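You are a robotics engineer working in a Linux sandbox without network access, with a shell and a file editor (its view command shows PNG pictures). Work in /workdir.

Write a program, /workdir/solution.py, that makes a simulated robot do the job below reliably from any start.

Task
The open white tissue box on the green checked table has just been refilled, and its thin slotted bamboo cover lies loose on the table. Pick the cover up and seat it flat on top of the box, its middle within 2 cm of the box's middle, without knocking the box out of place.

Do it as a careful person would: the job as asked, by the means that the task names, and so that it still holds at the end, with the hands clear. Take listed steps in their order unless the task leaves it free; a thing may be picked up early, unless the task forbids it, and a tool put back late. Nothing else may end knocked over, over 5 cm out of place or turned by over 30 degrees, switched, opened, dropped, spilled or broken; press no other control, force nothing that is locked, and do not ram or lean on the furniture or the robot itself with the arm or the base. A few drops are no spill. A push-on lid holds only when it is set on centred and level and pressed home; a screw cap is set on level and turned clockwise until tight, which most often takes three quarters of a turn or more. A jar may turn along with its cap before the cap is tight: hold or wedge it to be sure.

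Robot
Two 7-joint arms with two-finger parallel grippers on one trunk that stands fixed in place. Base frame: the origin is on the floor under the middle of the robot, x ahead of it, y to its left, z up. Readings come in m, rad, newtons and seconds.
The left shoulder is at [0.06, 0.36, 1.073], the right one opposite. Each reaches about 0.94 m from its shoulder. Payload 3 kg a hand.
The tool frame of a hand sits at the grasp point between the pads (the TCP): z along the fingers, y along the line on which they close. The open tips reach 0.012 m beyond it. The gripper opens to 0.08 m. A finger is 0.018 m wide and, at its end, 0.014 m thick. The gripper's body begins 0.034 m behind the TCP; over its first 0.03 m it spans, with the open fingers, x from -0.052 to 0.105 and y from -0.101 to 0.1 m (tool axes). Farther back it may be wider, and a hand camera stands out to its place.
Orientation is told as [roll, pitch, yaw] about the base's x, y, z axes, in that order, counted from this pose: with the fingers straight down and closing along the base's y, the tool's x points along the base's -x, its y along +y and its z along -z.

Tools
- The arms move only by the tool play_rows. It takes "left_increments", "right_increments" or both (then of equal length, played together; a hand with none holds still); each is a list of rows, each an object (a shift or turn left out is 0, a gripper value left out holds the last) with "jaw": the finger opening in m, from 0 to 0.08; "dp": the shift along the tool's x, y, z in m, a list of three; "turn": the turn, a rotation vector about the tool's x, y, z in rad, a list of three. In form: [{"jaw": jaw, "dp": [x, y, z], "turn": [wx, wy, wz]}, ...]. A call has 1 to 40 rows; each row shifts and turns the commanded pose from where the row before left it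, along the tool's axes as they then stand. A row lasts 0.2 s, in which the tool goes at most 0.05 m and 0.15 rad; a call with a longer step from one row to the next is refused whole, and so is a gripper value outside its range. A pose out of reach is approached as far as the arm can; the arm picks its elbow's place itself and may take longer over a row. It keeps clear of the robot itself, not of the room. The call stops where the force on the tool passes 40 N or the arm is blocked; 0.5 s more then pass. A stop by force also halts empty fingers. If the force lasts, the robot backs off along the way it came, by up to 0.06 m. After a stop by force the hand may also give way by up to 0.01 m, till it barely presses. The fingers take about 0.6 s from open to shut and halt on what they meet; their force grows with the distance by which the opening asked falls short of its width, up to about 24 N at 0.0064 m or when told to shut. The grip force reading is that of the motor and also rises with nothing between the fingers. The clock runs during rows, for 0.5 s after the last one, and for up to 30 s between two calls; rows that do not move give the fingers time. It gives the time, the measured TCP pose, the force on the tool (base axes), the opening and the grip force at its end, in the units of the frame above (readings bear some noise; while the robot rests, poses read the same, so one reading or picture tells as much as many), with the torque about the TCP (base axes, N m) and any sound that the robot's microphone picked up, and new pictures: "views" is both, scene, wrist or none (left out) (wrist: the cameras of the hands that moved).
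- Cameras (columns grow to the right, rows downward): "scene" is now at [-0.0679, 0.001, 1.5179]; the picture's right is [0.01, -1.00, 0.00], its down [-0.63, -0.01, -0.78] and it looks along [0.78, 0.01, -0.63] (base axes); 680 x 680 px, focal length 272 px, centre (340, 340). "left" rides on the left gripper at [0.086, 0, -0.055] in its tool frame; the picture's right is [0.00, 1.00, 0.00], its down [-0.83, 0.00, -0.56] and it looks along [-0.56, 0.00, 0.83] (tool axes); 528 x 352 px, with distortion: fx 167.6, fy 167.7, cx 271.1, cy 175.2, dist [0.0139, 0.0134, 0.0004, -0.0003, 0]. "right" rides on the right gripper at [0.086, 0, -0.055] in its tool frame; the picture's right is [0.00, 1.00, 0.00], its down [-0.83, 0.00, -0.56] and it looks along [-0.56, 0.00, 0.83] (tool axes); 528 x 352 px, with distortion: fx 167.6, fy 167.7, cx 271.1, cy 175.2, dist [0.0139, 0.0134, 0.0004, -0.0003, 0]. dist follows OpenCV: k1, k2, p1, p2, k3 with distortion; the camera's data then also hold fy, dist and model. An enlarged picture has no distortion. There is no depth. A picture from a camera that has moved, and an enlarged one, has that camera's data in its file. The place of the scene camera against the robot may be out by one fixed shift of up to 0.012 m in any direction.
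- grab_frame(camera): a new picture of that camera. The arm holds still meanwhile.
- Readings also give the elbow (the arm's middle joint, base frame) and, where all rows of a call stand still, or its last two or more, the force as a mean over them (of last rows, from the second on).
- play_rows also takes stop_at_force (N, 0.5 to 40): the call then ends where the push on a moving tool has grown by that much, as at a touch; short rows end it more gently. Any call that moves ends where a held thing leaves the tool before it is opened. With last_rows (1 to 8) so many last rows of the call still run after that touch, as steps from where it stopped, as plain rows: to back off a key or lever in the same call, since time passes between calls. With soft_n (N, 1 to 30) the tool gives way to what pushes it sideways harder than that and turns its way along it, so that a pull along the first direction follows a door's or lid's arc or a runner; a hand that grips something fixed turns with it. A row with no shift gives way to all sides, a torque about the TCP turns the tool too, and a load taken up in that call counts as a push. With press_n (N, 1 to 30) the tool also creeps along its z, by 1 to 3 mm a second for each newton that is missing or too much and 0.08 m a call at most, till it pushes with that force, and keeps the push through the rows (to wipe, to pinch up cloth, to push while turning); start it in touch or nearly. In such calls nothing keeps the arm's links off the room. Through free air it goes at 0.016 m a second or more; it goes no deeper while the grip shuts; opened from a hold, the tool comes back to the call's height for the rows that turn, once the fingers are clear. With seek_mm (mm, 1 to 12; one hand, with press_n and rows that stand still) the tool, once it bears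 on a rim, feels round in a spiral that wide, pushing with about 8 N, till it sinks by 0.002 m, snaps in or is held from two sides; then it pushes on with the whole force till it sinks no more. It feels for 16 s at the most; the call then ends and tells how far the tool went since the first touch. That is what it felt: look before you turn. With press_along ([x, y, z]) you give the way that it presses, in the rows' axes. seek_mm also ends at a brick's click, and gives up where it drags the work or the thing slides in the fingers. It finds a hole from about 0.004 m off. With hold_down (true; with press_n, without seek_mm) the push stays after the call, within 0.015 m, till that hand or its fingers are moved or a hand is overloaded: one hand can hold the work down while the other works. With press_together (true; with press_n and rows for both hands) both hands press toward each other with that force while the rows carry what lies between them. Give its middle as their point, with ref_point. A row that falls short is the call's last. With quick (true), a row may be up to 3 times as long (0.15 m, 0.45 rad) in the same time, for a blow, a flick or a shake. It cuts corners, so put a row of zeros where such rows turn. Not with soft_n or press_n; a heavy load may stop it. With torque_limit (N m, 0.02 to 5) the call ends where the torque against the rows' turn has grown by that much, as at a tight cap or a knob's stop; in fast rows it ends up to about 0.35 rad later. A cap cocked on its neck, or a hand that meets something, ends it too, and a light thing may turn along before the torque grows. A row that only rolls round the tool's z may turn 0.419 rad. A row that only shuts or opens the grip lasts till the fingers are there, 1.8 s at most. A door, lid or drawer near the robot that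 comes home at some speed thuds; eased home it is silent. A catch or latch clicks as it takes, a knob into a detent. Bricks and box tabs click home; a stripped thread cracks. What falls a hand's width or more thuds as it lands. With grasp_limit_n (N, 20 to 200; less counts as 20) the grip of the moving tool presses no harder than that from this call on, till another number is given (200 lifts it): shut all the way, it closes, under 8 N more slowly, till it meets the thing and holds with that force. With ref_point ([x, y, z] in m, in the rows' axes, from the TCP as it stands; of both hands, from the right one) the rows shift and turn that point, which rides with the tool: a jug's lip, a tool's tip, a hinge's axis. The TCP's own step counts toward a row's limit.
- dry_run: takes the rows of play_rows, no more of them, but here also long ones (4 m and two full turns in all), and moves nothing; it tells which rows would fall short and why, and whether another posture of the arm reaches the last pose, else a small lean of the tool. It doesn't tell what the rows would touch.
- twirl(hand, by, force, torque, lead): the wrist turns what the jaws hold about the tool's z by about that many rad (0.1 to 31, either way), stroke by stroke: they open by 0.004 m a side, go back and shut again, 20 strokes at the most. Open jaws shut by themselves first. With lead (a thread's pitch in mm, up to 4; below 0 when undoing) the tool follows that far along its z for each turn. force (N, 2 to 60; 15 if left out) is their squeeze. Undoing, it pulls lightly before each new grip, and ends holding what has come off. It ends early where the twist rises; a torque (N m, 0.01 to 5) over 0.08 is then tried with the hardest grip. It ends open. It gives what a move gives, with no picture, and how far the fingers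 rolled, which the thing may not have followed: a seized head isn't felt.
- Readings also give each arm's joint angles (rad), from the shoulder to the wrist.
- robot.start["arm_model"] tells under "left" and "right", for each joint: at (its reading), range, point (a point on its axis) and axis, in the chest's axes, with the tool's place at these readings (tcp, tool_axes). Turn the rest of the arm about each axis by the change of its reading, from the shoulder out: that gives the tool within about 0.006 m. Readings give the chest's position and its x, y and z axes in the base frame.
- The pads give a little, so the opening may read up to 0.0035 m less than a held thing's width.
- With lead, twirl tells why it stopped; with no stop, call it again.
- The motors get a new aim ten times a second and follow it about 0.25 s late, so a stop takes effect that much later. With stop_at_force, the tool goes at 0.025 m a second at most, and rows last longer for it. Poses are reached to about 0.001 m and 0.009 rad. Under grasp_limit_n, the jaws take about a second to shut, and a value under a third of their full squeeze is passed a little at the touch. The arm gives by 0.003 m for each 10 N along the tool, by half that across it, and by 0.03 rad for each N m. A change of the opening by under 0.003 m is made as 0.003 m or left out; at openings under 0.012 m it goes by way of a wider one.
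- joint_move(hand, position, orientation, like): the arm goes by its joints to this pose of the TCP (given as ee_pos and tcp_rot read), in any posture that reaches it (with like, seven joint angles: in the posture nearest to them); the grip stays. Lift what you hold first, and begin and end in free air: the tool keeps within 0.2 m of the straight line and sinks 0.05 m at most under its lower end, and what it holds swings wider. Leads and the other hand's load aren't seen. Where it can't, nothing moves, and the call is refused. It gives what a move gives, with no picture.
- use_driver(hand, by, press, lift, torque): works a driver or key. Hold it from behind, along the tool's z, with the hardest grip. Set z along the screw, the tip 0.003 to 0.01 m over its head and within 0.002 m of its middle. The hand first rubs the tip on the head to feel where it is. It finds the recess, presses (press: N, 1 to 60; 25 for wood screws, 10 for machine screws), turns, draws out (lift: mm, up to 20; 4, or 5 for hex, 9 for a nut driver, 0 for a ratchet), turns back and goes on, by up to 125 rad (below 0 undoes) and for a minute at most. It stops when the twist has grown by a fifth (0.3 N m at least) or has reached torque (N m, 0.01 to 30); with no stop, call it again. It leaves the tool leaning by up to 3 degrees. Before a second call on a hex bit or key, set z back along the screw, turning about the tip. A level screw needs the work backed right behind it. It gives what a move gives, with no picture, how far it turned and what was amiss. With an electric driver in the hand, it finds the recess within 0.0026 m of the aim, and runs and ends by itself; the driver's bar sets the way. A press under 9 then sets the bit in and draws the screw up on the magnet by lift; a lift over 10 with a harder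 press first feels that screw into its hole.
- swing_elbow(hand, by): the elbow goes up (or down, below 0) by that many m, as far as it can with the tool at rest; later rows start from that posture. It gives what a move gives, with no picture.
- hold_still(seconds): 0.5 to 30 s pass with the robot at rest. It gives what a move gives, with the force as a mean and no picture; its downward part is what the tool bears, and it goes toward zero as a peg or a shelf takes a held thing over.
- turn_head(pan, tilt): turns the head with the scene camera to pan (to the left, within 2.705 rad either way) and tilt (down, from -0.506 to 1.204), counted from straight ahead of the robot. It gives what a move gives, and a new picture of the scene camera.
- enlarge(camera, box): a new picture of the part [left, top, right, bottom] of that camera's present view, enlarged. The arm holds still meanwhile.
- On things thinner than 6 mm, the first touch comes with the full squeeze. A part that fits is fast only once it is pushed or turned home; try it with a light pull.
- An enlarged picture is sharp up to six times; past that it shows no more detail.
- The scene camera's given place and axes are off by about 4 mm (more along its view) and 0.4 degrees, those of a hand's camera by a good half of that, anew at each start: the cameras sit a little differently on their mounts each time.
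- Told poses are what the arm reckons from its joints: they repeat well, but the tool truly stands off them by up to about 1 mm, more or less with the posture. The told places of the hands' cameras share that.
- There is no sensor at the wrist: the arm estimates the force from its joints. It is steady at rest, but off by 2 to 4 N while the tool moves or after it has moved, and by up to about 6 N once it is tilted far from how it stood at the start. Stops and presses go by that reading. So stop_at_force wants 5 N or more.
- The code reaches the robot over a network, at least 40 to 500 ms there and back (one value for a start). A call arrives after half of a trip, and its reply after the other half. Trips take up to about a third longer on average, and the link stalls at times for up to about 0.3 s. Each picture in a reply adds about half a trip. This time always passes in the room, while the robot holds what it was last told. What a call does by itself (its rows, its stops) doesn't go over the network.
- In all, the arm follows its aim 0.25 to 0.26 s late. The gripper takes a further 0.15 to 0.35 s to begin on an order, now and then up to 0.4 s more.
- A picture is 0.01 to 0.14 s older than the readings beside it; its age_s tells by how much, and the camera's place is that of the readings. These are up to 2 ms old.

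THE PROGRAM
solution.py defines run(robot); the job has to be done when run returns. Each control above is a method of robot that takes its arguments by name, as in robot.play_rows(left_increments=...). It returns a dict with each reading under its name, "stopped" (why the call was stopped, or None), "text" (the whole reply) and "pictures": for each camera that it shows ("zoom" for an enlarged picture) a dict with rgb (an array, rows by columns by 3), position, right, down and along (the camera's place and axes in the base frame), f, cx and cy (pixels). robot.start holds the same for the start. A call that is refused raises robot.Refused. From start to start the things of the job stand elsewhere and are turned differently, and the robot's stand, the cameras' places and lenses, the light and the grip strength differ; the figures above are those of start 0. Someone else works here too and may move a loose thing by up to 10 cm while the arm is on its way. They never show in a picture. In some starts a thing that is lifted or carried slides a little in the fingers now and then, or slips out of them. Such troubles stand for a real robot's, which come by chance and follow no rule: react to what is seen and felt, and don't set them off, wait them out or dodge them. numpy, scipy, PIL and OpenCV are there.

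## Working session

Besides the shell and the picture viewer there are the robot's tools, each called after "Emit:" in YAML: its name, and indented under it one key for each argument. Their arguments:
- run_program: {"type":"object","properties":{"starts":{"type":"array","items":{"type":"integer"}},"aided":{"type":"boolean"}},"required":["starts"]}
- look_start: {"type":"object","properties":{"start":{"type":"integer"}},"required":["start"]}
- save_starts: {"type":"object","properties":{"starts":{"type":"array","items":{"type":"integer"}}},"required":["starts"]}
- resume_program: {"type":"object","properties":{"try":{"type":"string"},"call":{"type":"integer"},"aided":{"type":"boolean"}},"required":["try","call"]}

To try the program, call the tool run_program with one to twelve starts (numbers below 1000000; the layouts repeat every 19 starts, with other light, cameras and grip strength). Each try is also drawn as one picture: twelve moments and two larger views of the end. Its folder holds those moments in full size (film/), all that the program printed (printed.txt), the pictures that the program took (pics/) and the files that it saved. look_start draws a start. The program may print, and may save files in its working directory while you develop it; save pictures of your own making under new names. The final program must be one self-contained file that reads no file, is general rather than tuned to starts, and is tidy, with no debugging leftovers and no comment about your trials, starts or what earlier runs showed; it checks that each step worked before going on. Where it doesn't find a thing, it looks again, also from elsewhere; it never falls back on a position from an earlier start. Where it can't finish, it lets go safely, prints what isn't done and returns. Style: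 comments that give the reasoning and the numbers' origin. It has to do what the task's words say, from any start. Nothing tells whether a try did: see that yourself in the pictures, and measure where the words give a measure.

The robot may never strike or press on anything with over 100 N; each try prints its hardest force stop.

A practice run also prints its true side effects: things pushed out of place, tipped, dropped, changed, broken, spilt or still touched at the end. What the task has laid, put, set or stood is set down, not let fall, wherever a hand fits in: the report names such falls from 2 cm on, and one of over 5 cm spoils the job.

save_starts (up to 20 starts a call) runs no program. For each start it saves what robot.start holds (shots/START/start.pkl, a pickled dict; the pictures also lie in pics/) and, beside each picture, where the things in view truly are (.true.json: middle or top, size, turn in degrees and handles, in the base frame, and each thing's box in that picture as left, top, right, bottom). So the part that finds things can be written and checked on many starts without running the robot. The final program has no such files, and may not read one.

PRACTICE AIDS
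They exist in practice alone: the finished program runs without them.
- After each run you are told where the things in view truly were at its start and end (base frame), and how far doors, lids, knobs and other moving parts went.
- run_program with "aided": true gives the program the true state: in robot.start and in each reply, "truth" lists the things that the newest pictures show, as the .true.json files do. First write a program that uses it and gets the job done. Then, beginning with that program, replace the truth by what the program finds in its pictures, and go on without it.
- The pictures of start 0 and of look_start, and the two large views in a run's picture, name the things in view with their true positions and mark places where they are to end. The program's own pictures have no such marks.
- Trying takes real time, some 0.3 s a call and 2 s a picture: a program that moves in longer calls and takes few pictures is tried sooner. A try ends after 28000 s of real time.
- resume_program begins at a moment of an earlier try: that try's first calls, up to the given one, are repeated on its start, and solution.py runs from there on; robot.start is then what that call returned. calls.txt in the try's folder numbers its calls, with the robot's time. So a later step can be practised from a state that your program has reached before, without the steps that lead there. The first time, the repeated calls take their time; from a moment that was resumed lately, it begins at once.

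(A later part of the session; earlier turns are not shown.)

Emit:
run_program:
  starts: [112,113,114,115,116,117,118,121,125,132,135,137]

```text
start 112: the program ran to its end; ended at 109 s after 54 calls; force stops 0; side effects: none; picture: runs/041_start112/film.png
truly, at the start (base frame, m): bamboo tissue box cover middle [0.646, 0.168, 0.754], turned -45.0 degrees; tissue box middle [0.868, 0.002, 0.812], turned 145.0 degrees; leather handbag middle [0.518, 0.489, 0.837], turned 52.0 degrees
truly, at the end (base frame, m): bamboo tissue box cover middle [0.865, 0.001, 0.879], turned -35.0 degrees; tissue box middle [0.868, 0.002, 0.812], turned 145.0 degrees
truly, parts that move: wipe pack lid turns from 0 (shut) to 150 (open) degrees: -0 at the start, -0 to -0 on the way, -0 at the end
Setback: a move of the left arm ended early (stopped in row 7 (left hand): the held thing left the tool; the commanded pose is now the measured one).
Done: the cover lies flat on the box, 4 mm off its middle.

start 113: the program ran to its end; ended at 64 s after 34 calls; force stops 0; side effects: none; picture: runs/041_start113/film.png
truly, at the start (base frame, m): bamboo tissue box cover middle [0.714, 0.19, 0.754], turned -45.0 degrees; tissue box middle [0.868, -0.052, 0.812], turned -45.0 degrees; leather handbag middle [0.554, 0.454, 0.837], turned 52.0 degrees
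truly, at the end (base frame, m): bamboo tissue box cover middle [0.865, -0.049, 0.879], turned -46.0 degrees; tissue box middle [0.868, -0.052, 0.812], turned -45.0 degrees
truly, parts that move: wipe pack lid turns from 0 (shut) to 150 (open) degrees: -0 at the start, -0 to -0 on the way, -0 at the end
Done: the cover lies flat on the box, 3 mm off its middle.

start 114: the program ran to its end; ended at 85 s after 46 calls; force stops 0; side effects: none; picture: runs/041_start114/film.png
truly, at the start (base frame, m): bamboo tissue box cover middle [0.604, 0.25, 0.754], turned -45.0 degrees; tissue box middle [0.865, 0.031, 0.812], turned -50.0 degrees; leather handbag middle [0.518, 0.489, 0.837], turned 52.0 degrees
truly, at the end (base frame, m): bamboo tissue box cover middle [0.865, 0.028, 0.879], turned -51.0 degrees; tissue box middle [0.865, 0.031, 0.812], turned -50.0 degrees
truly, parts that move: wipe pack lid turns from 0 (shut) to 150 (open) degrees: -0 at the start, -0 to -0 on the way, -0 at the end
Setback: the cover is no longer where it was.
Done: the cover lies flat on the box, 3 mm off its middle.

start 115: the program ran to its end; ended at 64 s after 35 calls; force stops 0; side effects: none; picture: runs/041_start115/film.png
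truly, at the start (base frame, m): bamboo tissue box cover middle [0.701, 0.296, 0.754], turned -45.0 degrees; tissue box middle [0.877, 0.034, 0.812], turned 40.0 degrees; leather handbag middle [0.554, 0.454, 0.837], turned 52.0 degrees
truly, at the end (base frame, m): bamboo tissue box cover middle [0.874, 0.038, 0.879], turned -140.0 degrees; tissue box middle [0.877, 0.034, 0.812], turned 40.0 degrees
truly, parts that move: wipe pack lid turns from 0 (shut) to 150 (open) degrees: -0 at the start, -0 to -0 on the way, -0 at the end; menu cover turns from 0 (shut) to 175 (open) degrees: -0 at the start, -0 to -0 on the way, -0 at the end
Done: the cover lies flat on the box, 5 mm off its middle.

start 116: the program ran to its end; ended at 100 s after 46 calls; force stops 0; side effects: none; picture: runs/041_start116/film.png
truly, at the start (base frame, m): bamboo tissue box cover middle [0.645, 0.256, 0.754], turned -45.0 degrees; tissue box middle [0.924, -0.079, 0.812], turned -49.0 degrees; leather handbag middle [0.518, 0.489, 0.837], turned 52.0 degrees
truly, at the end (base frame, m): bamboo tissue box cover middle [0.923, -0.081, 0.879], turned 130.0 degrees; tissue box middle [0.924, -0.079, 0.812], turned -49.0 degrees
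truly, parts that move: wipe pack lid turns from 0 (shut) to 150 (open) degrees: -0 at the start, -0 to -0 on the way, -0 at the end
Done: the cover lies flat on the box, 2 mm off its middle.

start 117: the program ran to its end; ended at 67 s after 36 calls; force stops 0; side effects: none; picture: runs/041_start117/film.png
truly, at the start (base frame, m): bamboo tissue box cover middle [0.633, 0.285, 0.754], turned -45.0 degrees; tissue box middle [0.846, 0.025, 0.812], turned -45.0 degrees; leather handbag middle [0.483, 0.524, 0.837], turned 52.0 degrees
truly, at the end (base frame, m): bamboo tissue box cover middle [0.844, 0.026, 0.879], turned -46.0 degrees; tissue box middle [0.846, 0.025, 0.812], turned -45.0 degrees
truly, parts that move: wipe pack lid turns from 0 (shut) to 150 (open) degrees: -0 at the start, -0 to -0 on the way, -0 at the end; menu cover turns from 0 (shut) to 175 (open) degrees: -0 at the start, -0 to -0 on the way, -0 at the end
Done: the cover lies flat on the box, 2 mm off its middle.

start 118: the program ran to its end; ended at 112 s after 67 calls; force stops 0; side effects: none; picture: runs/041_start118/film.png
truly, at the start (base frame, m): bamboo tissue box cover middle [0.838, 0.226, 0.754], turned -45.0 degrees; tissue box middle [0.724, 0.122, 0.812], turned -36.0 degrees; leather handbag middle [0.518, 0.489, 0.837], turned 52.0 degrees
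truly, at the end (base frame, m): bamboo tissue box cover middle [0.722, 0.122, 0.879], turned -36.0 degrees; tissue box middle [0.724, 0.122, 0.812], turned -36.0 degrees
truly, parts that move: wipe pack lid turns from 0 (shut) to 150 (open) degrees: -0 at the start, -0 to -0 on the way, -0 at the end; menu cover turns from 0 (shut) to 175 (open) degrees: -0 at the start, -0 to -0 on the way, -0 at the end
Setback: the cover is no longer where it was.
Setback: a move of the left arm ended early (stopped in row 4 (left hand): the held thing left the tool; the commanded pose is now the measured one).
Done: the cover lies flat on the box, 1 mm off its middle.

start 121: the program ran to its end; ended at 64 s after 34 calls; force stops 0; side effects: none; picture: runs/041_start121/film.png
truly, at the start (base frame, m): bamboo tissue box cover middle [0.846, 0.212, 0.754], turned -45.0 degrees; tissue box middle [0.747, 0.089, 0.812], turned 144.0 degrees; leather handbag middle [0.483, 0.524, 0.837], turned 52.0 degrees
truly, at the end (base frame, m): bamboo tissue box cover middle [0.747, 0.089, 0.879], turned -35.0 degrees; tissue box middle [0.747, 0.089, 0.812], turned 144.0 degrees
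truly, parts that move: wipe pack lid turns from 0 (shut) to 150 (open) degrees: -0 at the start, -0 to -0 on the way, -0 at the end
Done: the cover lies flat on the box, 2 mm off its middle.

start 125: the program ran to its end; ended at 64 s after 34 calls; force stops 0; side effects: none; picture: runs/041_start125/film.png
truly, at the start (base frame, m): bamboo tissue box cover middle [0.894, 0.201, 0.754], turned -45.0 degrees; tissue box middle [0.839, -0.01, 0.812], turned -45.0 degrees; leather handbag middle [0.518, 0.489, 0.837], turned 52.0 degrees
truly, at the end (base frame, m): bamboo tissue box cover middle [0.84, -0.007, 0.879], turned -45.0 degrees; tissue box middle [0.839, -0.01, 0.812], turned -45.0 degrees
truly, parts that move: wipe pack lid turns from 0 (shut) to 150 (open) degrees: -0 at the start, -0 to -0 on the way, -0 at the end; menu cover turns from 0 (shut) to 175 (open) degrees: -0 at the start, -0 to -0 on the way, -0 at the end
Done: the cover lies flat on the box, 3 mm off its middle.

start 132: the program ran to its end; ended at 103 s after 46 calls; force stops 0; side effects: none; picture: runs/041_start132/film.png
truly, at the start (base frame, m): bamboo tissue box cover middle [0.714, 0.19, 0.754], turned -45.0 degrees; tissue box middle [0.868, -0.052, 0.812], turned -45.0 degrees; leather handbag middle [0.554, 0.454, 0.837], turned 52.0 degrees
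truly, at the end (base frame, m): bamboo tissue box cover middle [0.865, -0.049, 0.879], turned -45.0 degrees; tissue box middle [0.868, -0.052, 0.812], turned -45.0 degrees
truly, parts that move: wipe pack lid turns from 0 (shut) to 150 (open) degrees: -0 at the start, -0 to -0 on the way, -0 at the end
Setback: the cover is no longer where it was.
Done: the cover lies flat on the box, 3 mm off its middle.

start 135: the program ran to its end; ended at 156 s after 60 calls; force stops 0; side effects: none; picture: runs/041_start135/film.png
truly, at the start (base frame, m): bamboo tissue box cover middle [0.645, 0.256, 0.754], turned -45.0 degrees; tissue box middle [0.924, -0.079, 0.812], turned -49.0 degrees; leather handbag middle [0.518, 0.489, 0.837], turned 52.0 degrees
truly, at the end (base frame, m): bamboo tissue box cover middle [0.922, -0.078, 0.879], turned -50.0 degrees; tissue box middle [0.924, -0.079, 0.812], turned -49.0 degrees; leather handbag middle [0.518, 0.489, 0.837], turned 52.0 degrees
truly, parts that move: wipe pack lid turns from 0 (shut) to 150 (open) degrees: -0 at the start, -0 to -0 on the way, -0 at the end
Done: the cover lies flat on the box, 1 mm off its middle.

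start 137: the program ran to its end; ended at 83 s after 46 calls; force stops 0; side effects: none; picture: runs/041_start137/film.png
truly, at the start (base frame, m): bamboo tissue box cover middle [0.838, 0.226, 0.754], turned -45.0 degrees; tissue box middle [0.724, 0.122, 0.812], turned -36.0 degrees; leather handbag middle [0.518, 0.489, 0.837], turned 52.0 degrees
truly, at the end (base frame, m): bamboo tissue box cover middle [0.73, 0.127, 0.879], turned -36.0 degrees; tissue box middle [0.724, 0.122, 0.812], turned -36.0 degrees
truly, parts that move: wipe pack lid turns from 0 (shut) to 150 (open) degrees: -0 at the start, -0 to -0 on the way, -0 at the end; menu cover turns from 0 (shut) to 175 (open) degrees: -0 at the start, -0 to -0 on the way, -0 at the end
Setback: the cover is no longer where it was.
Done: the cover lies flat on the box, 7 mm off its middle.
```

View /workdir/runs/040_start104/film.png

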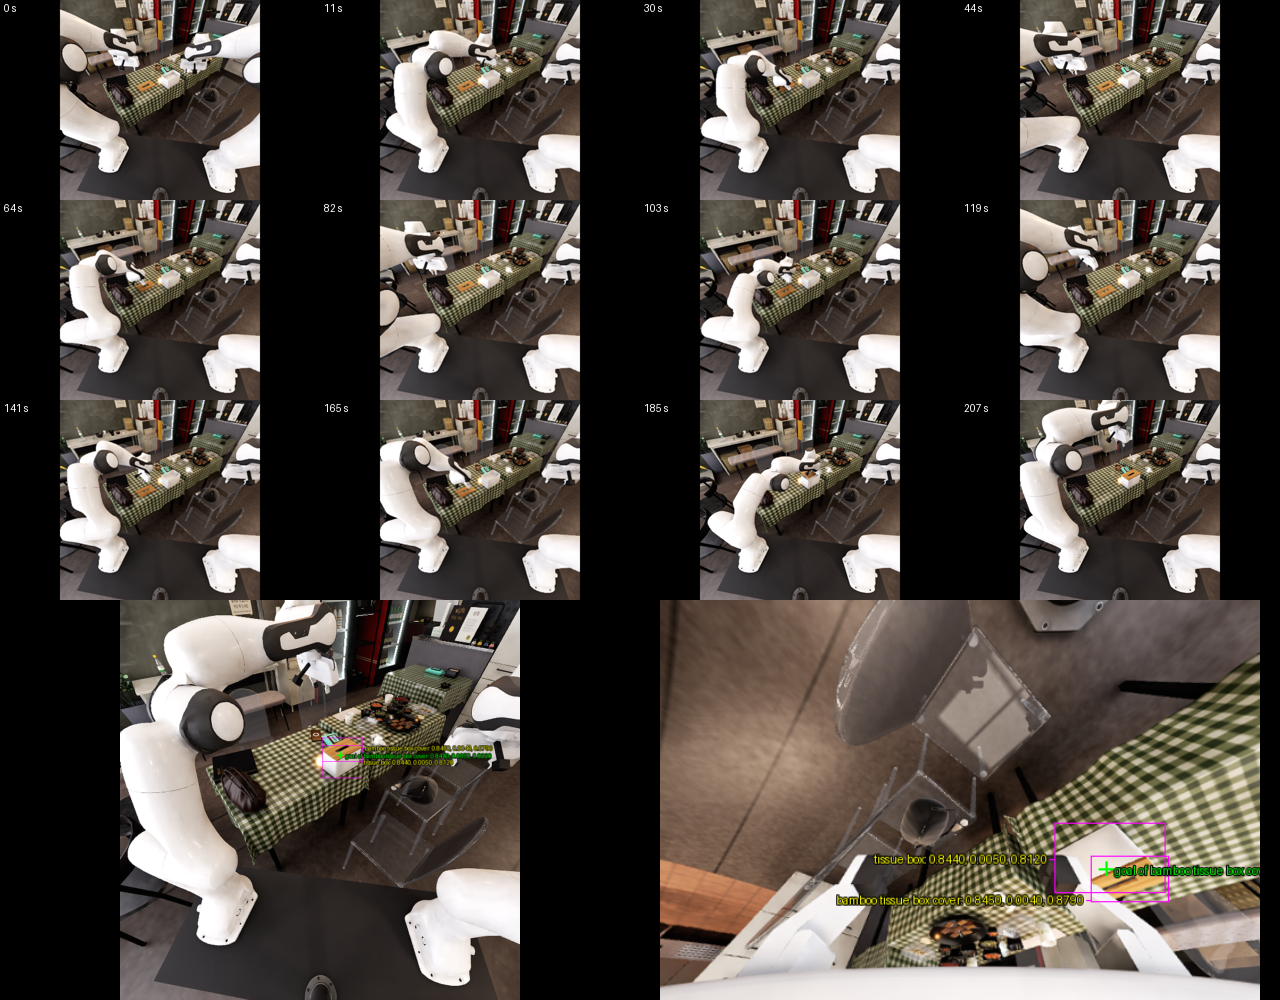

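View /workdir/runs/041_start137/film.png

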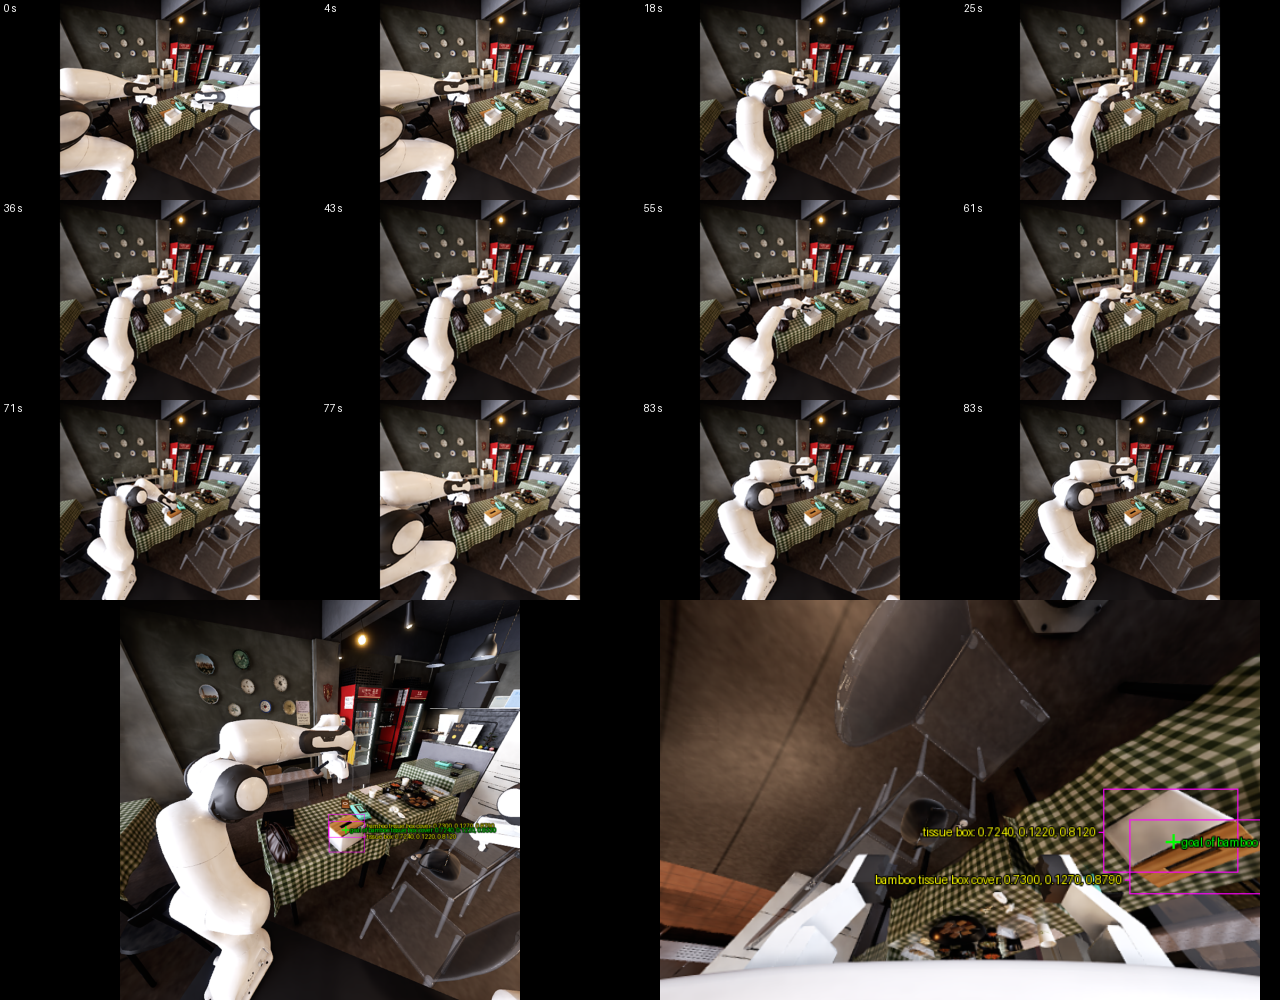

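```bash
cd /workdir; md5sum solution.py runs/040_start100/solution.py runs/041_start137/solution.py; grep -c "left the tool\|slipped" runs/04[01]_*/printed.txt | grep -v ":0"; grep -l "^Done" runs/04[01]_*/printed.txt | wc -l
```

```text
164207844a0c8dc53ed90d41894c44d3  solution.py
164207844a0c8dc53ed90d41894c44d3  runs/040_start100/solution.py
164207844a0c8dc53ed90d41894c44d3  runs/041_start137/solution.py
runs/040_start104/printed.txt:3
runs/040_start105/printed.txt:1
runs/040_start111/printed.txt:1
runs/041_start112/printed.txt:1
runs/041_start118/printed.txt:1
24
```

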